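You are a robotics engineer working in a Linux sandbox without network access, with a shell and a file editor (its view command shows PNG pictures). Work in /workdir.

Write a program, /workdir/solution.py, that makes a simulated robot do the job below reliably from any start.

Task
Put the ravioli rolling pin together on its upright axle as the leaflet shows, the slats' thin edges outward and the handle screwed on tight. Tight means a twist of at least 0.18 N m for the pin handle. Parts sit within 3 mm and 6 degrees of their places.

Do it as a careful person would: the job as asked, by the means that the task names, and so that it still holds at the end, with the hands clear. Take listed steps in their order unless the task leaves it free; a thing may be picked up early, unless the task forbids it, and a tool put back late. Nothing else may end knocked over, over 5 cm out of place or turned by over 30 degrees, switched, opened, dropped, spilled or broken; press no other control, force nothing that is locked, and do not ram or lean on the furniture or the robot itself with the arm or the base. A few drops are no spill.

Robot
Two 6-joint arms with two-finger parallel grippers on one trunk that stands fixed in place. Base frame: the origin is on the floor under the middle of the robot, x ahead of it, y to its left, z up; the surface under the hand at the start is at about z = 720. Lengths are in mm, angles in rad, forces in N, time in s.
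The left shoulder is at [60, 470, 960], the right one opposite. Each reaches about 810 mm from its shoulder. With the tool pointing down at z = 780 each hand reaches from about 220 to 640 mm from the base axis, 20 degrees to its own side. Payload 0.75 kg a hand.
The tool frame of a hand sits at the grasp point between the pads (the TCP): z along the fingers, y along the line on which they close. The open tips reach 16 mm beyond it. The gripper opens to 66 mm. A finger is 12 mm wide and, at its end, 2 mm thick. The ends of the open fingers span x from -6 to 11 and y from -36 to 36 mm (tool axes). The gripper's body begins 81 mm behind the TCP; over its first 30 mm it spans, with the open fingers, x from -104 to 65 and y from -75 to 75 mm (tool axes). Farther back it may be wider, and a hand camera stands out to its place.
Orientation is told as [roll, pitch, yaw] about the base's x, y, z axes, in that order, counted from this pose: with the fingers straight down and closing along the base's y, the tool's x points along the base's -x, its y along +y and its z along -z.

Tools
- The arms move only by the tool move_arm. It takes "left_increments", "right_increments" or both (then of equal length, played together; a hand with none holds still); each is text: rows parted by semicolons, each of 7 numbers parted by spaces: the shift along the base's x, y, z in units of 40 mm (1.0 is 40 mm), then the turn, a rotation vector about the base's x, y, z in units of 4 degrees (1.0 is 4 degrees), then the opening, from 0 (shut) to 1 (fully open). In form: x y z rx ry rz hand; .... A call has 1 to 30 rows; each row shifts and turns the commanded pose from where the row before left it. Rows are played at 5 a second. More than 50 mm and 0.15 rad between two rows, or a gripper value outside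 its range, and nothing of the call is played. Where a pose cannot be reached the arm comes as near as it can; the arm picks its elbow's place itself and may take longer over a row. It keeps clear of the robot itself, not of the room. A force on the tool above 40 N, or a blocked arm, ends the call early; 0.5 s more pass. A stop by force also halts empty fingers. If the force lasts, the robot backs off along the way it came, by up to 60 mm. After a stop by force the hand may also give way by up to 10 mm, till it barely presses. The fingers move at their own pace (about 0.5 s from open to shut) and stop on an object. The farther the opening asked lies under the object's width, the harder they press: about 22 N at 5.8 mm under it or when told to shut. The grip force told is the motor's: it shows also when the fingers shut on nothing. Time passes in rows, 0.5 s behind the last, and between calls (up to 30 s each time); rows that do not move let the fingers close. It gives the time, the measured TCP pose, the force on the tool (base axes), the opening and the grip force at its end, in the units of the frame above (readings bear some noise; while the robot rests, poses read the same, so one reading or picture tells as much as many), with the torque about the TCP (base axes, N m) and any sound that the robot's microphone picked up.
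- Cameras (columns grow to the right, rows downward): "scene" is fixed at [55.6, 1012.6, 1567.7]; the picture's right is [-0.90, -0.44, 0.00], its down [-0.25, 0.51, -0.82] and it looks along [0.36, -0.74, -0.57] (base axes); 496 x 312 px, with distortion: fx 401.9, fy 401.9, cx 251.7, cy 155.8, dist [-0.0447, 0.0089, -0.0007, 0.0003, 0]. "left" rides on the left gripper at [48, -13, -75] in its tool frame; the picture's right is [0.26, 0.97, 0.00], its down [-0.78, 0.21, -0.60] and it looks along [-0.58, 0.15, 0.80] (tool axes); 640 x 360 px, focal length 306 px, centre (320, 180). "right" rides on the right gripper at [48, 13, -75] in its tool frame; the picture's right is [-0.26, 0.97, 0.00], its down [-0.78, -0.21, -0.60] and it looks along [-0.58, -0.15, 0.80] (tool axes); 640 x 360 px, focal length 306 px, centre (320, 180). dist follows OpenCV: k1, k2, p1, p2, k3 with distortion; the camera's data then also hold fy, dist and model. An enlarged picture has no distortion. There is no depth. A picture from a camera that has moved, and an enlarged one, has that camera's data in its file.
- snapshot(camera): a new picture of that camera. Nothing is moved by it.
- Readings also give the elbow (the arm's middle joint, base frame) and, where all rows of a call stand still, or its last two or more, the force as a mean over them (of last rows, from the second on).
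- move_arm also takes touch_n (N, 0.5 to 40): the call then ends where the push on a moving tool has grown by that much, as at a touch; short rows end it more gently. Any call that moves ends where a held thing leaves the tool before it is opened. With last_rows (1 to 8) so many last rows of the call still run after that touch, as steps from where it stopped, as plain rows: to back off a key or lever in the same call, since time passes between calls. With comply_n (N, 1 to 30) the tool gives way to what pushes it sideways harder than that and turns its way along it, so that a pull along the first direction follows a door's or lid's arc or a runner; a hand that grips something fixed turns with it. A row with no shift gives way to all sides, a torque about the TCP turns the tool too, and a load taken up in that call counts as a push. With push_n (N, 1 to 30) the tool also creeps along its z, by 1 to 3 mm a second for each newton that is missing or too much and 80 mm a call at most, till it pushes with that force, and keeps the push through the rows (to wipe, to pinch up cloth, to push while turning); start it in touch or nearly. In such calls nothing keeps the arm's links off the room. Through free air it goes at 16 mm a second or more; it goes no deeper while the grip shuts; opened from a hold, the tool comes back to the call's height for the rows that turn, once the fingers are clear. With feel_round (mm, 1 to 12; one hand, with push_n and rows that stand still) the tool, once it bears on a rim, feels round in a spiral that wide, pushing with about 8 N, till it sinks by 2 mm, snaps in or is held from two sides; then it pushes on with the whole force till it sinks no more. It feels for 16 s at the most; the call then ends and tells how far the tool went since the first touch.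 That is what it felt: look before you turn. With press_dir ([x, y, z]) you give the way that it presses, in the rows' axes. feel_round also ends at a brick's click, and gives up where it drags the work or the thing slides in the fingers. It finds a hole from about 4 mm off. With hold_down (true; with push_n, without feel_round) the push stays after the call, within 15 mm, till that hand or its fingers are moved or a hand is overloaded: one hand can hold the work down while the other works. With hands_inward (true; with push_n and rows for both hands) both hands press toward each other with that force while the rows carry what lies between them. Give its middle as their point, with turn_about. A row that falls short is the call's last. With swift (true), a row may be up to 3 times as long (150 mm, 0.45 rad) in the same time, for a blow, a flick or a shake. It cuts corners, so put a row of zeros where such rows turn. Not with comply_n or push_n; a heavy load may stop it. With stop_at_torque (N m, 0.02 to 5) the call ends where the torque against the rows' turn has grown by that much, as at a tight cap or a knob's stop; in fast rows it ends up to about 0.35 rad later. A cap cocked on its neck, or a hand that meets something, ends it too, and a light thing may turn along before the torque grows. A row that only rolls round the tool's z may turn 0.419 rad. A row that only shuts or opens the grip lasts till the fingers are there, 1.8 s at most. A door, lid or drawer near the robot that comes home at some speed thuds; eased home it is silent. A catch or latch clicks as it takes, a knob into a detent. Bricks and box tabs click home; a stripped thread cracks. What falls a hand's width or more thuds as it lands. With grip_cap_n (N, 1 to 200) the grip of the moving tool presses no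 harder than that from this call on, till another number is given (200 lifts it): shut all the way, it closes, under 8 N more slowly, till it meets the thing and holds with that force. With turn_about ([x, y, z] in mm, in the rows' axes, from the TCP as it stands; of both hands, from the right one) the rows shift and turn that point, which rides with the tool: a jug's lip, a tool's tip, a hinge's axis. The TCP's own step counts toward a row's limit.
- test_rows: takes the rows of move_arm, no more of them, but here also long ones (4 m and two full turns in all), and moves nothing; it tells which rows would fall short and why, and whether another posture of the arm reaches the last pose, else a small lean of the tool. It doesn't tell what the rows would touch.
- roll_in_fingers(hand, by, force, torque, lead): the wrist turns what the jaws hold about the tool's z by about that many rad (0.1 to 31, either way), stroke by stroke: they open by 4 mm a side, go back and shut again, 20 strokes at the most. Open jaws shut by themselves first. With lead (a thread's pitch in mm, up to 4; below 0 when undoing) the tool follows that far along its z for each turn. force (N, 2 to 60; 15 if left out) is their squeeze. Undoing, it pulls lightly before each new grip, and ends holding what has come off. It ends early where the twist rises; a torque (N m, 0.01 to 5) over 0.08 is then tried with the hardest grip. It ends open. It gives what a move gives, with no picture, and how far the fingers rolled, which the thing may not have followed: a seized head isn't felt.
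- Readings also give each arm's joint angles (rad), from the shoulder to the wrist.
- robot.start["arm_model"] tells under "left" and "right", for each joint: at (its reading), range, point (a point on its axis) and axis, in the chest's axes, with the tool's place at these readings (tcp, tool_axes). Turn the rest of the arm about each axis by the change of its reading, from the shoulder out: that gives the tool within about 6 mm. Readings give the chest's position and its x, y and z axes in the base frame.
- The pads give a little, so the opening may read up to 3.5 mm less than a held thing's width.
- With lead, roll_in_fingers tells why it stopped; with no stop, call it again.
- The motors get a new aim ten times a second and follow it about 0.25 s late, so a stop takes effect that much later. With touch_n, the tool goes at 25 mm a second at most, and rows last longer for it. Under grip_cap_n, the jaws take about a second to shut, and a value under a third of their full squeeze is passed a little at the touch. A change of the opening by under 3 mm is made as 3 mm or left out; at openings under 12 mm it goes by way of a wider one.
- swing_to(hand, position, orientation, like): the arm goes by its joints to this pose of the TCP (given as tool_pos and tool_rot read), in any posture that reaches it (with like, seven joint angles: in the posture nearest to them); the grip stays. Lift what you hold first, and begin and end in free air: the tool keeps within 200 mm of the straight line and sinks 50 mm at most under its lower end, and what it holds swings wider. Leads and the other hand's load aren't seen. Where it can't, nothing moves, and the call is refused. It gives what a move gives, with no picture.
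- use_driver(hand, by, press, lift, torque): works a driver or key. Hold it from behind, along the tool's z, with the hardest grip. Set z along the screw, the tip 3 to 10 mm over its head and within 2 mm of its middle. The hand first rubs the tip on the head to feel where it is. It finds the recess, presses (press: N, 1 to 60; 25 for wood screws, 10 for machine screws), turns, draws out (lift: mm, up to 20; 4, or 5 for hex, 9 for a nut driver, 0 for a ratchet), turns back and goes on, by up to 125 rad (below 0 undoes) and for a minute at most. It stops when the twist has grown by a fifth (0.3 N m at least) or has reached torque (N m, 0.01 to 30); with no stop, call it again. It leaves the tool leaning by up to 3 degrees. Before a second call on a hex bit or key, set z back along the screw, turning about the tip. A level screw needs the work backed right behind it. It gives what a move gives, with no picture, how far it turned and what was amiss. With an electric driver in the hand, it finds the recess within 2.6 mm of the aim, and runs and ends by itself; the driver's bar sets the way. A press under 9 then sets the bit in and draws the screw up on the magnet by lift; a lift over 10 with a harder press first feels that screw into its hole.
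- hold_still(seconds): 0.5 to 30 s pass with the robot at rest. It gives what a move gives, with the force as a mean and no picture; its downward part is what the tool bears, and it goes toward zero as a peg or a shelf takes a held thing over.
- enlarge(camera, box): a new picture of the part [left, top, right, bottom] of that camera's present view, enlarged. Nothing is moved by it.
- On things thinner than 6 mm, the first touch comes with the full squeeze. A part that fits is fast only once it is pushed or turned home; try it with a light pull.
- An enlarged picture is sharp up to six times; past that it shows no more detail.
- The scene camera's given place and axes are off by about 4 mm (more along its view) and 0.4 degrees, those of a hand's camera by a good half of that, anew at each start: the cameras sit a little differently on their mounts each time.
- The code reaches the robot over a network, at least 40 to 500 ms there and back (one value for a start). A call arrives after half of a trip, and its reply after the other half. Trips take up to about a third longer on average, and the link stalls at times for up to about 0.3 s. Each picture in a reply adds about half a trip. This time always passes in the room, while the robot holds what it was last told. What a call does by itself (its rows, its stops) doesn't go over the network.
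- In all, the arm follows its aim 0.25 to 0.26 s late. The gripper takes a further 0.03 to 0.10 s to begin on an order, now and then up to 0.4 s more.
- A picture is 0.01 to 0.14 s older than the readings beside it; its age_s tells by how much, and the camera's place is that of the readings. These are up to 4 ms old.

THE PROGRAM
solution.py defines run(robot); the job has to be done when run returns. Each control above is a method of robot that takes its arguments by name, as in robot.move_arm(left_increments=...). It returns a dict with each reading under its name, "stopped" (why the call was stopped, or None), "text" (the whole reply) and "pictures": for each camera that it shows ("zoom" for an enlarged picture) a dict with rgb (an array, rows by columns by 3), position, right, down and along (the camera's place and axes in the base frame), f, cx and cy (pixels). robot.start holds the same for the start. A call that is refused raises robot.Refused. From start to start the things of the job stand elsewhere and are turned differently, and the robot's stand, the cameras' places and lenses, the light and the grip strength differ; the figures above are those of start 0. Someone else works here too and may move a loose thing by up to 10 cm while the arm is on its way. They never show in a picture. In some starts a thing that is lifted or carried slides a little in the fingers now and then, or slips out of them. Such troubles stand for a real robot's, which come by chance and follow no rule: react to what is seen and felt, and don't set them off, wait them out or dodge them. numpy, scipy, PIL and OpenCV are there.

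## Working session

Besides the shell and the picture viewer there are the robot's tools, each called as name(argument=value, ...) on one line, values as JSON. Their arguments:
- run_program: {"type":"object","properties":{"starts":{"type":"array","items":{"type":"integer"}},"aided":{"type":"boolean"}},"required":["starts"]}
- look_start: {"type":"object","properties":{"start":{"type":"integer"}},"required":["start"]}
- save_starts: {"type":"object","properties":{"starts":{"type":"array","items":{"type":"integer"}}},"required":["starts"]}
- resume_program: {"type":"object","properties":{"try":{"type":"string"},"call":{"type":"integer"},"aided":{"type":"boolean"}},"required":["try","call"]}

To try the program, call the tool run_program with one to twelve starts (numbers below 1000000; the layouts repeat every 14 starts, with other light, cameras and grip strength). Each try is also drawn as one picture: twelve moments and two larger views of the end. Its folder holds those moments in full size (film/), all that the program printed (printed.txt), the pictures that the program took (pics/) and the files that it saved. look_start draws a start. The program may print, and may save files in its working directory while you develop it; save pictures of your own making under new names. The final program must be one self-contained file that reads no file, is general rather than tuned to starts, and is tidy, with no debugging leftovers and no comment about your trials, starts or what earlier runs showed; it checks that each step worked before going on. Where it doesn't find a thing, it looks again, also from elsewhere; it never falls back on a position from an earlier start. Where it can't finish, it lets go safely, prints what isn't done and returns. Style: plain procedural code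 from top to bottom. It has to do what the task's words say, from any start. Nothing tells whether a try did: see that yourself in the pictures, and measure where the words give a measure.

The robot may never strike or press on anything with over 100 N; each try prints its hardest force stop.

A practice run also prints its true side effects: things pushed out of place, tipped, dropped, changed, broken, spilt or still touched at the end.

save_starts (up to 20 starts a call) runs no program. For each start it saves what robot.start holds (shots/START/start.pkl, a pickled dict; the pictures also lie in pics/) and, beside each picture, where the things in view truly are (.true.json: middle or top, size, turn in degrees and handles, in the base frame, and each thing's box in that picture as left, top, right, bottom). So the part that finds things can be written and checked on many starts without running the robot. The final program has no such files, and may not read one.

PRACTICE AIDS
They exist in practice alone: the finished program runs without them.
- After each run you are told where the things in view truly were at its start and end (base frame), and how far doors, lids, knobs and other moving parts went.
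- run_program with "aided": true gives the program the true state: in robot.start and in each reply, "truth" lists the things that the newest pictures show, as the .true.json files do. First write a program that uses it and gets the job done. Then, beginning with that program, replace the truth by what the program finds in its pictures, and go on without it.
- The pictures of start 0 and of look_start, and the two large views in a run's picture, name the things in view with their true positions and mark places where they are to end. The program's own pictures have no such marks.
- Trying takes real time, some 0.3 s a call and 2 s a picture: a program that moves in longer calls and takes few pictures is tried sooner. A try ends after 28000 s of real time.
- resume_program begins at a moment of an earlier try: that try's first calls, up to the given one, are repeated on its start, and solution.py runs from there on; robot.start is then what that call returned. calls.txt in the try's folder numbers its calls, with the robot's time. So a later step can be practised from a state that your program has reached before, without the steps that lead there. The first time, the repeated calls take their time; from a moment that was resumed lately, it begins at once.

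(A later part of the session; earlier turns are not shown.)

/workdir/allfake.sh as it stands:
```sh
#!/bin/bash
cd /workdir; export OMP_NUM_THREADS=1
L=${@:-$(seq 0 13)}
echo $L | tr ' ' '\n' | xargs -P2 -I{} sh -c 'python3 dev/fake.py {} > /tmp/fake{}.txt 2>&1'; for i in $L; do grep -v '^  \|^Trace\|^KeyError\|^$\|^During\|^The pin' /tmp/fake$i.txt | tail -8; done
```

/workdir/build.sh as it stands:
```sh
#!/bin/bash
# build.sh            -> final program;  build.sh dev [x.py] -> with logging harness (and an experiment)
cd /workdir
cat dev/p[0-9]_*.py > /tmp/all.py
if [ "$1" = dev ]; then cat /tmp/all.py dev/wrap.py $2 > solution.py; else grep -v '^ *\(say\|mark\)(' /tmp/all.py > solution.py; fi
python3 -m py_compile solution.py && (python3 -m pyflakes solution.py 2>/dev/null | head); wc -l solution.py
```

```bash
cd /workdir && sed -n 381,731p dev/p8_work.py; cat dev/p9_run.py
```

```text
        else:
            make_room(robot, [max(loose, key=lambda thing: ease_of_taking(thing, []))], [])
        direct = best_pick(["left"], loose, height)
        say("direct", kind, float(direct[0]), direct[2]["frame"][:3, 3])
        ferry = best_pick(HANDS, loose) if direct[0] <= (attempt == 0 and kind != "slat") else direct
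        rating, hand, thing, grip, above = plan = ferry if ferry[0] > 1.3 * direct[0] else direct
        if rating == 0:
            raise Trouble("no hand can reach the %s" % kind)
        park(robot, other_hand(hand))
        pick(robot, hand, thing, grip, above)
        if plan is direct:
            return thing
        put_down(robot, hand, thing)
        park(robot, hand)
    raise Trouble("the %s can't be taken as needed" % kind)


# ---------------------------------------------------------------- putting parts on the axle


def top_part():
    """The uppermost disc or collar on the axle."""
    return max(things_of("disc", "placed") + things_of("collar", "placed"), key=lambda thing: thing["seat"][2, 3])


def lower_end(thing):
    """The middle of a held part's lower end, in the tool's axes."""
    return carry(thing["frame"], [0, 0, -HALF_LENGTHS[thing["kind"]] * np.sign(thing["seat"][2, 2])])


def tool_at(thing, level):
    """The tool pose that holds a part in line with its seat, its lower end at a level of the axle."""
    guide = top_part()["frame"] @ inverse(top_part()["seat"]) if thing["kind"] == "slat" else axle_pose()
    lift = level + HALF_LENGTHS[thing["kind"]] - thing["seat"][2, 3]
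    return guide @ shifted(thing["seat"], lift * UP) @ inverse(thing["frame"])


def level_of(thing):
    return carry(inverse(axle_pose()) @ tool_pose("left"), lower_end(thing))[2]


def bring_over(robot, thing, height):
    """Choose a held part's seat and bring it over the axle; gives the level down to which the fingers can go with it."""
    rating, above, drop, thing["seat"] = best_seat("left", thing, height, thing["frame"], {})
    say("seat", float(rating), float(drop), above)
    if rating == 0:
        raise Trouble("the %s lies wrong in the fingers" % thing["kind"])
    over = tool_at(thing, AXLE_TOP + 18)
    travel(robot, "left", nearest_posture("left", shifted(over, -45 * unit(over[:3, 2] * [1, 1, 0])), above))
    look_closely(robot, "left", carry(axle_pose(), [0, 0, 240]), 45, things_of("axle"))
    return height - HALF_LENGTHS[thing["kind"]] + drop


def line_up(robot, thing, level, headings):
    """Hold a part's lower end in line at a level, as the left camera sees it, or the right one from these headings."""
    for number in range(5):
        settle(robot, "left", tool_at(thing, level), 1.2 if number else 2.5, lower_end(thing), 0.3)
        if headings:
            point = carry(tool_at(thing, level), lower_end(thing))
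            if number < len(headings):
                go_to_see(robot, "right", point, 160, headings[number], 1.15, 35)
            view = see_load(robot, thing, "right", point + 12 * UP, 42)
            observe("right", view, top_part())
        else:
            observe("left", see_load(robot, thing, "left"), things_of("axle")[0])
        if number + 1 >= len(headings) and distance_to("left", tool_at(thing, level), lower_end(thing), 0.3) < 2:
            break


def dip(robot, thing, mouth, level):
    """Lower a part's end from just over the level of a mouth to a level in it; tells whether it went in."""
    settle(robot, "left", tool_at(thing, mouth + 3), 0.9, lower_end(thing), 0.3)
    inch(robot, "left", tool_at(thing, level - 2), lower_end(thing), 0.5, 6)
    pin_moved(0.03)
    say("dip", mouth, level, level_of(thing), misses("left", tool_at(thing, level), lower_end(thing), 1)[0], robot.last["left_force"])
    return level_of(thing) < level + 4


def lower(robot, thing, level):
    """Slide a part down to a level; tells whether it got there."""
    glide(robot, "left", tool_at(thing, level - 3), 5)
    say("lower", level, level_of(thing), misses("left", tool_at(thing, level), lower_end(thing), 1)[0], robot.last["left_force"])
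    return level_of(thing) < level + 6


def note_seated(thing, lift=0.0):
    """Put a part on the map at its seat, or so far over it; it counts as missed till a picture shows it."""
    put(thing, axle_pose() @ shifted(thing["seat"], lift * UP), doubts([0.3, 0.3, 0.5], [0.01, 0.01, 0.02]),
        follows=thing_motion(things_of("axle")[0]))
    thing.update(state="placed", missed=1)


def leave_in_seat(robot, thing, lift=0.0):
    relax(robot, "left")
    note_seated(thing, lift)
    set_fingers(robot, "left", RELEASES[thing["kind"]])
    pin_moved(0.05)


def thread_on(robot, thing, height):
    """Lower a held disc, sleeve or collar down the axle to its height."""
    see_load(robot, thing, "left")
    lowest = bring_over(robot, thing, height)
    for _ in range(4):
        glide(robot, "left", tool_at(thing, AXLE_TOP + 10))
        line_up(robot, thing, AXLE_TOP + 3, [])
        if dip(robot, thing, SHAFT_TOP, max(SHAFT_TOP - 10, lowest)) and lower(robot, thing, lowest):
            leave_in_seat(robot, thing)
            back_off(robot, "left")
            look(robot, "left")
            return
    raise Trouble("the %s won't go down the axle" % thing["kind"])


def press_home(robot, slat):
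    """Push a slat down with the shut fingers, till they meet the top disc."""
    edge = np.array([-4.0, 0.0, 10.0])
    top = carry(axle_pose(), [*slat["seat"][:2, 3], STACK_TOP])
    flush = pose(top, tool_pose("left")[:3, :3]) @ pose(-edge * [np.sign(tool_pose("left")[2, 0]), 1, 1])
    glide(robot, "left", shifted(tool_pose("left"), 30 * UP))
    set_fingers(robot, "left", 0)
    glide(robot, "left", shifted(flush, -3 * UP), 6)
    proud = (tool_pose("left") - flush)[2, 3]
    say("pressed", proud, robot.last["left_force"])
    glide(robot, "left", shifted(tool_pose("left"), HOVER))
    pin_moved(0.05)
    return proud < 4.5


def slide_in(robot, slat, height):
    """Slide a held slat down a free row of notches."""
    lowest = bring_over(robot, slat, height)
    headings = [0.1, 1.4]
    go_to_see(robot, "right", carry(axle_pose(), [0, 0, 290]), 200, headings[0], 1.2, 40)
    look(robot, "right")
    for _ in range(6):
        glide(robot, "left", tool_at(slat, AXLE_TOP + 10))
        line_up(robot, slat, STACK_TOP + 6, headings)
        if dip(robot, slat, STACK_TOP, STACK_TOP - 9) and lower(robot, slat, lowest):
            leave_in_seat(robot, slat)
            if press_home(robot, slat):
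                look(robot, "right")
            return
        headings.reverse()
    raise Trouble("the slat won't go into its notch")


def stand_on_stud(robot, handle, height):
    """Lower the held handle over the stud, till it stands on the thread."""
    see_load(robot, handle, "left")
    bring_over(robot, handle, height)
    headings = [0.1, 1.4]
    for _ in range(5):
        glide(robot, "left", tool_at(handle, AXLE_TOP + 10))
        line_up(robot, handle, AXLE_TOP + 4, headings)
        if dip(robot, handle, AXLE_TOP, AXLE_TOP - 6):
            leave_in_seat(robot, handle, THREAD)
            back_off(robot, "left")
            look(robot, "right")
            return
        headings.reverse()
    raise Trouble("the handle won't go over the stud")


def search_axle(robot, thing):
    """Look along the axle for a part that was let go or lost there. Where it hangs over its seat, it is loose again."""
    kind, seat, options = thing["kind"], thing["seat"], []
    forget(thing)
    lifts = np.arange(0, AXLE_TOP + HALF_LENGTHS[kind] - seat[2, 3] + 1, 5) if kind != "handle" else [THREAD]
    for hand, heading in (("left", -0.5), ("right", 0.5)):
        park(robot, other_hand(hand))
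        go_to_see(robot, hand, carry(axle_pose(), [0, 0, seat[2, 3] / 2 + 140]), 250, heading, 1.1, 60)
        view = look(robot, hand)
        colour, blockers = wood_mask(hand, view, kind), blockers_for(hand)
        for lift in lifts:
            guess = seen_from(hand, {"hand": None, "frame": axle_pose() @ shifted(seat, lift * UP)})[0]
            fit = fit_shape(view, SHAPES[kind], guess, doubts([1.5, 1.5, 2.5], [0.03, 0.03, 0.05 if kind == "slat" else 0.2]), blockers)
            if fit and fit["share"] > 0.62 and colour[silhouette(view, SHAPES[kind], fit["frame"])].mean() > 0.6:
                options.append((fit["share"], camera_pose(hand) @ fit["frame"]))
        if options:
            break
    else:
        raise Trouble("the %s is not on the axle" % kind)
    frame = max(options, key=lambda option: option[0])[1]
    lift = carry(inverse(axle_pose()), frame[:3, 3])[2] - seat[2, 3]
    say("search_axle", kind, lift, [round(option[0], 2) for option in options])
    if lift > lifts[0] + 3.5:
        put(thing, frame, doubts(1.5, 0.04))
        thing["state"] = "loose"
        raise Trouble("the %s hangs over its place" % kind)
    note_seated(thing, lifts[0])


# ---------------------------------------------------------------- turning about the axle

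FLANGE_GRIP, STUD_GRIP, HANDLE_GRIP = 94, 263, 305
STROKE, PITCH, TIGHT = 1.6, 1.25, 0.18


def sweep(start, angle, sink=0.0):
    """Tool poses that go from start round the axle."""
    shares = np.linspace(0, 1, int(abs(angle) / 0.125) + 2)
    return [axle_pose() @ pose(-sink * share * UP, turn(2, angle * share)) @ inverse(axle_pose()) @ start for share in shares]


def plan_sweep(hand, level, angle, opening, cameras):
    """The best grip round the pin at a level for a turn by an angle: its rating, the tool's pose and the joint angles behind it."""
    best, point = (0, None, None), carry(axle_pose(), [0, 0, level])
    facing = np.arctan2(*(point - ARMS[hand]["shoulder"])[1::-1])
    pin = things_of("axle") + [part for part in things_of(None, "placed")
                               if abs(part["seat"][2, 3] - level) < HALF_LENGTHS[part["kind"]] + 20]
    for aside, lean, camera_above in itertools.product(np.radians(np.arange(-60, 61, 10)), np.radians([45, 55, 65, 75, 85]), cameras):
        start = tool_for(point, facing + aside - angle / 2, lean, camera_above)
        ease, path = easiest_path(hand, [nudge(start, [0, 0, -back, 0, 0, 0]) for back in (70, 45, 20)] + sweep(start, angle))
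        rating = ease and ease - 0.03 * abs(np.diff(path, axis=0)).sum()
        if rating > best[0] and clearance(hand, path, opening, pin).min() > 10:
            best = (rating, start, path[0])
    if best[0] == 0:
        raise Trouble("the %s hand can't get at the pin" % hand)
    return best[1:]


def reach_round(robot, hand, level, angle, opening, cameras):
    """Put a hand's open fingers round the pin at a level, ready for a turn by an angle; gives the tool's pose."""
    start, behind = plan_sweep(hand, level, angle, opening, cameras)
    travel(robot, hand, behind)
    set_fingers(robot, hand, opening)
    before = axle_pose()
    for back in (35, 0):
        look(robot, hand)
        start, before = shifted(start, carry(axle_pose(), [0, 0, level]) - carry(before, [0, 0, level])), axle_pose()
        settle(robot, hand, nudge(start, [0, 0, -back, 0, 0, 0]), 1.5, PAD)
    return start


def let_go(robot, hand, opening):
    """Open the fingers that hold the pin and draw them straight back."""
    relax(robot, hand)
    set_fingers(robot, hand, opening)
    glide(robot, hand, nudge(tool_pose(hand), [0, 0, -60, 0, 0, 0]))


def turn_with(robot, hand, start, angle):
    """Take the gripped pin round by an angle."""
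    before = tool_pose(hand)
    trace(robot, hand, sweep(start, angle))
    pin_moved(0.05, yaw_of(tool_pose(hand) @ inverse(before)))


def turn_pin(robot, angle):
    """Turn the pin by its stud, stroke by stroke."""
    strokes = int(abs(angle) / 0.9) + 1
    park(robot, "right")
    start = reach_round(robot, "left", STUD_GRIP, angle / strokes, 40, [True])
    for stroke in range(strokes):
        if stroke:
            set_fingers(robot, "left", 40)
            trace(robot, "left", sweep(start, angle / strokes)[::-1])
            settle(robot, "left", start, 2, PAD)
        shut(robot, "left", 7.5, "stud")
        turn_with(robot, "left", start, angle / strokes)
    let_go(robot, "left", 40)
    if not all(look_closely(robot, "left", carry(axle_pose(), [0, 0, 250]), 40, [top_part()])):
        pin_moved(0.3)
        look_closely(robot, "left", carry(axle_pose(), [0, 0, 250]), 40, [top_part()])
        raise Trouble("the pin did not turn as it should")


def turn_to(yaw):
    """The shortest turn that gives the pin a yaw."""
    return (yaw - yaw_of(axle_pose()) + np.pi) % (2 * np.pi) - np.pi


def face_pin(robot, yaws):
    """Turn the pin to about the handiest of these yaws."""
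    for _ in range(5):
        angle = min((turn_to(yaw) for yaw in yaws), key=lambda angle: abs(angle - 0.3))
        if abs(angle) < 0.25:
            return
        turn_pin(robot, np.clip(angle, -1.75, 1.75))
    raise Trouble("the pin won't turn")


# ---------------------------------------------------------------- screwing the handle on


def hold_pin(robot, yaw):
    """Take the pin by its flange with the right hand, and hold it at a yaw."""
    look(robot, "right")
    angle = np.clip(turn_to(yaw), -0.5, 0.5)
    start = reach_round(robot, "right", FLANGE_GRIP, angle, OPEN, [True, False])
    shut(robot, "right", WIDTHS["disc"], "pin")
    turn_with(robot, "right", start, np.clip(turn_to(yaw), angle - 0.1, angle + 0.1))
    jostle(things_of("axle") + things_of(None, "placed"), axle_pose(), doubts(0.2, [0.008, 0.008, 0.01]))


def stroke(robot, start, opening):
    """Go back round the handle from start with open fingers, then clockwise with this opening, pressing down lightly.

    Gives the torque about the axle at the end, as the mean of what the two arms read.
    """
    take_command(robot, "left")
    back = sweep(start, STROKE)[1:]
    path = follow("left", true_joints("left"), back + sweep(back[-1], -STROKE, 3)[1:])
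    if len(path) < 2 * len(back):
        raise Trouble("the left arm can't get round the handle")
    back, forth = np.split(commands_along("left", path), 2)
    openings = [OPENINGS["handle"]] * (len(back) + 2) + [opening] * (len(forth) + 1)
    play(robot, "left", np.vstack([ARMS["left"]["command"], back, back[-1], back[-1], forth]), openings)
    left, right = [arm["torque"][2] + np.cross((tool_pose(hand) - axle_pose())[:3, 3] / 1000, arm["force"])[2]
                   for hand, arm in ARMS.items()]
    say("stroke", opening, ARMS["left"]["gap"], float(left), float(right), offset(start, tool_pose("left"))[:3])
    return (left - right) / 2


def handle_lift():
    handle = things_of("handle", "placed")[0]
    return (inverse(top_part()["frame"] @ inverse(top_part()["seat"])) @ handle["frame"] - handle["seat"])[2, 3]


def screw_on(robot, yaw):
    """Hold the pin at a yaw and turn the handle till it is down and the fingers slip on it; gives the twist.

    Strokes with open fingers tell how much of the torque is the arms' own friction.
    """
    handle = things_of("handle", "placed")[0]
    needed, twists = max(0, handle_lift()) / PITCH * 2 * np.pi / STROKE, []
    hold_pin(robot, yaw)
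    start = nudge(reach_round(robot, "left", HANDLE_GRIP, STROKE, OPENINGS["handle"], [False]), [0, 0, 4, 0, 0, 0])
    friction = np.mean([stroke(robot, start, OPENINGS["handle"]) for _ in range(2)])
    for count in range(1, int(needed) + 13):
        twists.append(stroke(robot, start, 0) - friction)
        twist = np.sort(twists[-4:])[-3:].mean()
        if not -7 < ARMS["left"]["gap"] - WIDTHS["handle"] < 2.5:
            raise Trouble("the fingers lost the handle")
        if handle_lift() > 0:
            handle["frame"] = shifted(handle["frame"], -PITCH * STROKE / (2 * np.pi) * UP)
        if count >= max(needed, 4) and twist >= TIGHT:
            break
    say("twists", needed, (100 * np.array(twists)).round())
    let_go(robot, "left", OPENINGS["handle"])
    let_go(robot, "right", OPEN)
    pin_moved(0.05)
    go_to_see(robot, "right", carry(axle_pose(), [0, 0, 262]), 170, 0.7, 1.2, 35)
    loosen(handle, doubts([0.2, 0.2, 2.5], 0.005))
    look(robot, "right")
    seen = look_closely(robot, "right", carry(axle_pose(), [0, 0, 268]), 40, [top_part(), handle])
    say("handle lift", seen, handle_lift(), against_truth())
    if not seen[1] or handle_lift() > 2 or twist < TIGHT:
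        raise Trouble("the handle does not get down and tight")
    return twist


# ---------------------------------------------------------------- the job

PARTS = [("disc", 100), ("sleeve", 124), ("disc", 148), ("sleeve", 172), ("disc", 196), ("sleeve", 220), ("disc", 244),
         ("slat", 172), ("slat", 172), ("slat", 172), ("slat", 172), ("collar", 252), ("handle", 296)]
NOTCH_BEARING = np.radians(190)


def get_ready(robot):
    """Find the arms' errors and all things; gives the yaw at which the axle stands.

    Each arm first maps the table alone: till then it can't tell the other arm's finds apart.
    """
    clear_map()
    for hand in reversed(HANDS):
        THINGS.clear()
        view = take_picture(robot, hand)
        observe_fingers(hand, view)
        discover(hand, view)
        park(robot, other_hand(hand))
        for _, place, heading in [entry for entry in SURVEY if entry[0] == hand][:2]:
            look_over(robot, hand, place, heading, 400)
    survey(robot, 6)
    say(missing_kinds(), against_truth())
    if not things_of("axle") or not things_of("holder"):
        raise Trouble("the axle or the slat holder is not to be found")
    for hand, heading in (("right", 0.7), ("left", -0.5)):
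        park(robot, other_hand(hand))
        go_to_see(robot, hand, carry(axle_pose(), [0, 0, 230]), 150, heading, 0.8)
        look(robot, hand)
        if not all(look_closely(robot, hand, carry(axle_pose(), [0, 0, 230]), 45, things_of("axle"))):
            raise Trouble("the cameras don't agree on the axle")
    say("home", np.degrees(yaw_of(axle_pose())), against_truth())
    mark("surveyed")
    return yaw_of(axle_pose())


def get_clear(robot, hand):
    """Bring a hand into free air: lift what it carries, or else open it and draw it back."""
    if load_of(hand):
        set_fingers(robot, hand, 0)
        glide(robot, hand, shifted(tool_pose(hand), (lift_for(load_of(hand)) - 15) * UP))
    elif clearance(hand, true_joints(hand)) < 15:
        relax(robot, hand)
        set_fingers(robot, hand, min(ARMS[hand]["gap"] + 16, OPEN))
        back_off(robot, hand)


def fit_part(robot, kind, height, home):
    """Fetch a part, put it in its place and see that it is there."""
    if not load_of("left") and kind in ("slat", "collar"):
        face_pin(robot, [NOTCH_BEARING - yaw for yaw in free_notches()] or [home])
    thing = fetch(robot, kind, height)
    try:
        {"slat": slide_in, "handle": stand_on_stud}.get(kind, thread_on)(robot, thing, height)
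    except Trouble as trouble:
        say("TROUBLE at the axle", trouble)
        if thing["state"] == "held" or "seat" not in thing:
            raise
        get_clear(robot, "left")
    if thing["state"] == "lost" or thing["missed"]:
        search_axle(robot, thing)
    say(against_truth())
    mark("part%d" % len(things_of(None, "placed")))


def persist(robot, step, *arguments):
    """Do a step. After a trouble, get the hands clear and begin it anew, every other time with a new grip."""
    for attempt in range(9):
        try:
            for hand in HANDS * (attempt > 0):
                get_clear(robot, hand)
                if load_of(hand) and (hand == "right" or attempt % 2 == 0):
                    put_down(robot, hand, load_of(hand))
            return step(robot, *arguments)
        except Trouble as trouble:
            say("TROUBLE", trouble)
            last = trouble
            doubt_arms()
    raise last


def withdraw(robot):
    """Leave both hands empty and clear of everything."""
    for hand in HANDS:
        if load_of(hand):
            put_down(robot, hand, load_of(hand))
        get_clear(robot, hand)
    for hand in HANDS:
        park(robot, hand)


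def run(robot):
    set_up_arms(robot.start)
    try:
        home = persist(robot, get_ready)
        for kind, height in PARTS:
            persist(robot, fit_part, kind, height, home)
        print("The pin is together; its handle is tight at %.2f N m." % persist(robot, screw_on, home))
    except Trouble as trouble:
        left_over = [kind for kind, _ in PARTS[len(things_of(None, "placed")):]]
        print("Not done: %s, because %s." % (", ".join(left_over + ["tightening the handle"]), trouble))
    try:
        persist(robot, withdraw)
    except Trouble as trouble:
        print("The hands are not clear: %s." % trouble)
```

```bash
cd /workdir && cat dev/wrap.py dev/fake.py dev/ed.py v.py
```

```text
# ---------------------------------------------------------------- development harness
import pickle, time, sys, traceback
np.set_printoptions(precision=1, suppress=True, linewidth=200)
KIND={'notched disc':'disc','spacer sleeve':'sleeve','long slat':'slat','end collar':'collar','pin handle':'handle','pin axle':'axle','slat holder':'holder'}
class Rec:
    def __init__(s,robot): s.r=robot; s.start=robot.start; s.Refused=robot.Refused; s.log=[]; s.n=0; s.t=0; s.truth=[]
    def __getattr__(s,n):
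        def f(**k):
            s.n+=1
            try: r=getattr(s.r,n)(**k)
            except s.Refused as e:
                say('REFUSED',n,str(e)[:150]); raise
            s.t=r.get('t',s.t); s.truth=r.get('truth') or s.truth; s.last=r
            if r.get('stopped'): say('STOPPED',n,r['stopped'])
            if 't' in r:
                extra=[l for l in r['text'].split('\n') if l.strip() and l.split(':')[0] not in r]
                if extra: say('TEXT',n,' | '.join(extra)[:300])
            s.log.append((s.n,n,k,{a:b for a,b in r.items() if a not in('pictures','text')}))
            return r
        return f
REC=[None]; LINES=[]; VIEWS=[]
def say(*a):
    LINES.append('[%d %.0fs] '%(REC[0].n,REC[0].t)+' '.join('%.2f'%x if isinstance(x,float) else str(x) for x in a))
def state(): return dict(THINGS=THINGS,FILTER=FILTER,ARMS=ARMS,start=REC[0].start,n=REC[0].n)
def mark(name):
    say('MARK',name); pickle.dump(state(),open('state_%s.pkl'%name,'wb'))
def restore(path):
    d=pickle.load(open(path,'rb')); THINGS[:]=d['THINGS']; FILTER.update(d['FILTER']); ARMS.update(d['ARMS']); REC[0].start=d['start']; REC[0].n=d['n']
    for t in things_of(None,'placed'):
        if 'seat' not in t:
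            f=inverse(axle_pose())@t['frame']; t['seat']=pose([0,0,4*round(f[2,3]/4)],np.round(f[:3,:3]) if t['kind']=='disc' else f[:3,:3])
def against_truth():
    o=[]
    for t in REC[0].truth:
        k=KIND.get(t['name']); c=np.array(t['centre'],float)
        if k is None or not things_of(k): continue
        if k in('axle','holder'): c[2]=720
        e=min((thing_pose(x)[:3,3]-c for x in things_of(k)),key=np.linalg.norm); o.append('%s%s'%(k[:3],e.round().astype(int).tolist()))
    return ' '.join(o).replace(', ',',')
_take_picture=take_picture
def take_picture(robot,hand,point=None,radius=0):
    v=_take_picture(robot,hand,point,radius); flush_view()
    pic=dict(list(REC[0].last['pictures'].values())[0]); pic['rgb']=cv2.imencode('.jpg',np.ascontiguousarray(pic['rgb']),[1,96,cv2.IMWRITE_JPEG_SAMPLING_FACTOR,cv2.IMWRITE_JPEG_SAMPLING_FACTOR_444])[1]
    st=dict(state(),start=None,pic=pic,hand=hand)
    VIEWS.append((REC[0].n,hand,v,pickle.dumps(st))); return v
def flush_view():
    while VIEWS:
        n,hand,v,st=VIEWS.pop()
        im=(255*np.clip(v['rgb'],0,1)**.7).astype('uint8')
        for shape,frame,col in v.get('drawn',[]):
            p=outline(v,shape,frame,v.get('blockers',()),count=300)[0]
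            for u in project(v,carry(frame,p)): cv2.circle(im,(int(round(u[0]*16)),int(round(u[1]*16))),6,col,-1,cv2.LINE_AA,4)
        cv2.putText(im,'%d %s'%(n,hand),(5,18),0,.6,(255,255,0),1)
        cv2.imwrite('v%04d.jpg'%n,im[...,::-1]); open('v%04d.pkl'%n,'wb').write(st)
_observe=observe; _fit_shape=fit_shape; LASTFIT=[None]
def fit_shape(*a,**k):
    LASTFIT[0]=_fit_shape(*a,**k); return LASTFIT[0]
def observe(hand,view,thing,*a,**k):
    g=seen_from(hand,thing)[0]; r=_observe(hand,view,thing,*a,**k); f=LASTFIT[0]
    if r is not None:
        view.setdefault('drawn',[]).append((SHAPES[thing['kind']],seen_from(hand,thing)[0],(0,255,0) if r else (255,0,0)))
        d=offset(g,f['frame'])
        if view['f']>320 or not r or thing['hand']: say('  obs',hand[0],thing['kind'],thing['state'],r,'share',float(f['share']),f['count'],d[:3],np.degrees(d[3:]))
    return r
_settle=settle
def settle(robot,hand,goal,within,point,upward=1.):
    n=REC[0].n; d=distance_to(hand,goal,point,upward); _settle(robot,hand,goal,within,point,upward); say('  settle',d,'->',distance_to(hand,goal,point,upward),'in',REC[0].n-n)
_run=run
def run(robot):
    robot=REC[0]=Rec(robot); t0=time.process_time()
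    try: (dev_run if 'dev_run' in globals() else _run)(robot)
    except Exception: say(traceback.format_exc())
    flush_view(); say('cpu',time.process_time()-t0)
    pickle.dump(robot.log,open('log.pkl','wb')); open('say.txt','w').write('\n'.join(LINES)+'\n'); print(*LINES[-3:],sep='\n')
# offline stand-in: perfect perception and a kinematic arm, to check the flow and the planning
import sys,json,pickle,time,traceback,glob as _g
for _f in sorted(_g.glob('/workdir/dev/p[0-9]_*.py')): exec(compile(open(_f).read(),_f,'exec'))
np.set_printoptions(precision=1,suppress=True,linewidth=200)
S=int(sys.argv[1]); VERB=len(sys.argv)>2
KIND={'notched disc':'disc','spacer sleeve':'sleeve','long slat':'slat','end collar':'collar','pin handle':'handle','pin axle':'axle','slat holder':'holder'}
T={}
for c in ['scene','left','right']:
    for t in json.load(open(f'/workdir/shots/{S}/pics/000_{c}.true.json'))['things']: T[(t['name'],tuple(t['centre']))]=t
if S==7: T[('slat holder',())]=dict(name='slat holder',centre=[*np.mean([t['centre'][:2] for t in T.values() if t['name']=='long slat'],axis=0),747],yaw=159-270,tilt=0)
def say(*a):
    if VERB or a[0] in('TROUBLE','TROUBLE at the axle','room','dragged'): print('[%d %.0f]'%(R.n,R.t),*a)
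    if a[0]=='TROUBLE':
        pickle.dump(dict(THINGS=THINGS,FILTER=FILTER,ARMS=ARMS),open('/tmp/trouble%d.pkl'%S,'wb')); R.troubles=getattr(R,'troubles',0)+1
        if R.troubles>2: raise KeyError('enough')
    if a[0] in('direct','seat'): R.notes.append('%s%.1f'%(a[1][:3] if a[0]=='direct' else '/',a[2] if a[0]=='direct' else a[1])+('d%d'%a[2] if a[0]=='seat' and a[2] else ''))
def mark(n): pass
def against_truth(): return ''
class Fake:
    class Refused(Exception): pass
    def __init__(s):
        s.start=pickle.load(open(f'/workdir/shots/{S}/start.pkl','rb')); s.last=dict(s.start); s.n=0; s.t=0; s.notes=[]; s.cmd={}; s.pics=0; s.strokes=0
    def go(s,hand,q):
        j=s.j.get(hand,ARMS[hand]['joints']); d,u=leads(hand,q-leads(hand,q).mean(0))-ARMS[hand]['learnt']; s.j[hand]=np.clip(j,q-u,q-d); s.cmd[hand]=q
    j={}
    def reply(s,hand):
        t=forward(hand,s.j[hand])[0]; s.n+=1
        s.last.update({hand+'_tool_pos':t[:3,3],hand+'_tool_rot':Rotation.from_matrix(t[:3,:3]@TOOL_DOWN).as_euler('xyz'),hand+'_joint angles':np.insert(s.j[hand],2,0),'stopped':None})
        return dict(s.last)
    def swing_to(s,hand,position,like,orientation):
        s.go(hand,np.delete(like,2)); s.t+=2; return s.reply(hand)
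    def move_arm(s,**k):
        (key,rows),=k.items(); hand=key.split('_')[0]; rows=np.array([r.split() for r in rows.split(';')],float); assert len(rows)<=30
        for r in rows:
            assert np.linalg.norm(r[:3])<1.25 and np.radians(4*np.linalg.norm(r[3:6]))<.15,r
            t=forward(hand,s.cmd[hand])[0]; t=pose(t[:3,3]+40*r[:3],Rotation.from_rotvec(np.radians(4*r[3:6])).as_matrix()@t[:3,:3])
            s.go(hand,nearest_posture(hand,t,s.cmd[hand]))
        gap=rows[-1,6]*OPEN; p=carry(forward(hand,s.j[hand])[0],PAD)
        if gap==0:
            if load_of(hand): gap=WIDTHS[load_of(hand)['kind']]-1.3
            else:
                q=carry(inverse(axle_pose()),p)
                near=[t for t in things_of(None,'loose','stored')+things_of('handle') if min(block_distance(carry(inverse(t['frame']),p),b) for b in BLOCKS[t['kind']])<5]
                gap=WIDTHS[near[0]['kind']]-1.3 if near else (56.7 if q[2]<110 else 6.6) if np.hypot(*q[:2])<8 else 0
                if near and near[0]['state']=='placed':
                    s.strokes+=1; s.last['left_ft_torque']=[0,0,.6*(s.strokes>24)]
        s.last[hand+'_finger_gap']=gap; s.t+=.2*len(rows)+1
        return s.reply(hand)
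def take_picture(robot,hand,point=None,radius=0): robot.pics+=1; robot.t+=.55; return None
def observe(hand,view,thing):
    thing['missed']=0; return True
def observe_fingers(*a): pass
def find_facing(view,slat):
    y=np.radians([t['yaw'] for t in T.values() if t['name']=='long slat'][0]); slat['frame']=pose(slat['frame'][:3,3],turn(2,y)); slat['facing']=True
def discover(hand,view):
    if THINGS or hand=='right': return
    for t in T.values():
        k=KIND.get(t['name']); c=np.array(t['centre'],float)
        if not k: continue
        if k in('axle','holder'): c[2]=720
        f=pose(c,turn(2,np.radians(t['yaw']))@(turn(1,np.radians(91.5)) if t['tilt']>45 else np.eye(3)))
        put(dict(kind=k,state='fixed' if k in('axle','holder') else 'stored' if k=='slat' else 'loose',facing=k!='slat'),f,doubts(1,.01))
    if missing_kinds(): print('layout lacks',missing_kinds())
    for k in missing_kinds():
        if k=='slat':
            for x,y in HOLDER_SOCKETS:
                f=things_of('holder')[0]['frame']@pose([x,y,84])
                if min(np.linalg.norm(f[:3,3]-o['frame'][:3,3]) for o in things_of('slat'))>9: put(dict(kind=k,state='stored',facing=False),f,doubts(1,.01))
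        while len(things_of(k))<WANTED[k]: put(dict(kind=k,state='loose'),pose([300+60*len(things_of(k)),-380,720+HALF_LENGTHS[k]]),doubts(1,.01))
R=Fake(); t0=time.process_time()
if 'HOOK' in globals(): HOOK()
try: run(R)
except Exception: traceback.print_exc()
print('start',S,'calls',R.n,'pics',R.pics,'sim',round(R.t),'cpu',round(time.process_time()-t0),' '.join(R.notes))
def sub(path, old, new):
    path='/workdir/dev/'+path; s=open(path).read(); assert s.count(old)==1,(path,old,s.count(old)); open(path,'w').write(s.replace(old,new))
def cut(path, a, b, new):
    path='/workdir/dev/'+path; s=open(path).read(); i=s.index(a); j=s.index(b,i) if b else len(s); open(path,'w').write(s[:i]+new+s[j:])
import sys,glob
from mont import mont
r=sys.argv[1]; r=r.replace(':','_start') if ':' in r else r+'*'
d=sorted(glob.glob('runs/'+r))[-1]
a,b=int(sys.argv[2]),int(sys.argv[3]); cols=int(sys.argv[4]) if len(sys.argv)>4 else 2
f=[x for x in sorted(glob.glob(d+'/v*.jpg')) if a<=int(x[-8:-4])<=b]
print([x[-8:-4] for x in f]); mont(f,'pics/m.png',cols,min(640,1440//cols))
```

```bash
cd /workdir && time ./allfake.sh 0 9 && ./build.sh dev && python3 -m pyflakes solution.py | head
```

```text
[261 582] room 0.43856779969295273 0.44013594352799945 [-31.8  20.7   0. ]
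[314 698] room 0.43856779969295273 0.44013594352799945 [-31.8  20.7   0. ]
[366 811] room 0.43856779969295273 0.44013594352799945 [-31.8  20.7   0. ]
[421 931] room 0.43856779969295273 0.44013594352799945 [-31.8  20.7   0. ]
start 0 calls 576 pics 165 sim 1391 cpu 37 dis2.1 /1.8d70 sle3.2 /2.2 dis0.5 dis3.0 /2.0d13 sle3.3 /2.2 dis0.6 dis2.5 /1.7 sle2.9 /2.2 dis0.0 dis3.4 /2.2 sla2.8 /1.9d35 sla2.9 /1.9d35 sla2.9 /1.9d35 sla2.9 /1.9d35 col0.7 /1.5 han3.4 /2.2
[247 554] room 0.0 0.6 [ 0.   0.  21.7]
[264 596] dragged [ 0.   0.  21.7] [ 0.  -0.  21.7] 0 
start 9 calls 581 pics 169 sim 1410 cpu 33 dis2.8 /1.8d70 sle3.2 /2.2 dis0.0 dis3.0 /1.9d13 sle3.3 /2.2 dis0.0 dis3.4 /2.2 sle3.4 /2.2 dis0.0 dis3.4 /2.2 sla2.8 /1.9d35 sla2.4 /1.7d35 sla2.9 /1.9d35 sla2.4 /1.7d35 col3.2 /2.1 han3.4 /2.2
2136 solution.py
real	0m37.393s
user	1m9.446s
sys	0m0.915s
python3.13: No module named pyflakes
```

```bash
cd /workdir && cat > dev/undef.py <<'E'
import ast,builtins,sys,symtable
src=open('/workdir/solution.py').read()
top=symtable.symtable(src,'s','exec')
defined={s.get_name() for s in top.get_symbols() if s.is_assigned() or s.is_imported() or s.is_namespace()}
used=set()
def walk(t):
    for s in t.get_symbols():
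        if s.is_referenced() and (s.is_global() or t is top):
            used.add(s.get_name())
            if s.get_name() not in defined and not hasattr(builtins,s.get_name()): print('undefined',s.get_name(),'in',t.get_name())
        if t is not top and s.is_local() and not s.is_referenced() and s.get_name()!='_' and not any(c for c in t.get_children()) and not s.get_name().startswith('.'): print('unused local',s.get_name(),'in',t.get_name())
    for c in t.get_children(): walk(c)
walk(top); print('unused',sorted(defined-used))
E
sed -i 's#(python3 -m pyflakes solution.py 2>/dev/null | head)#python3 dev/undef.py#' build.sh; ./build.sh; ./build.sh dev
```

```text
unused local quarter in fourfold
unused local side in finger_shape
unused local mirror in postures
unused local crank in postures
unused local rest in postures
unused local tool in joint_slopes
unused local elbow in arm_balls
unused local wrist in arm_balls
unused local y in room_distance
unused local kind in things_of
unused local states in things_of
unused local thing in blockers_for
unused local camera in blockers_for
unused local view in open_pixels
unused local view in look_closely
unused local kind in over_table
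unused local tool in way_down
unused local place in seats
unused local start in sweep
unused local sink in sweep
unused local trouble in fit_part
unused ['finger_shape', 'run']
2039 solution.py
unused local quarter in fourfold
unused local side in finger_shape
unused local mirror in postures
unused local crank in postures
unused local rest in postures
unused local tool in joint_slopes
unused local elbow in arm_balls
unused local wrist in arm_balls
unused local y in room_distance
unused local kind in things_of
unused local states in things_of
unused local thing in blockers_for
unused local camera in blockers_for
unused local view in open_pixels
unused local view in look_closely
unused local kind in over_table
unused local tool in way_down
unused local place in seats
unused local start in sweep
unused local sink in sweep
undefined dev_run in run
unused ['finger_shape', 'restore', 'sys']
2136 solution.py
```

```bash
cd /workdir && sed -i '/unused local/d' dev/undef.py && ./build.sh dev && mkdir -p dev/hist && cp solution.py dev/hist/sol_027.py
```

```text
undefined dev_run in run
unused ['finger_shape', 'restore', 'sys']
2136 solution.py
```

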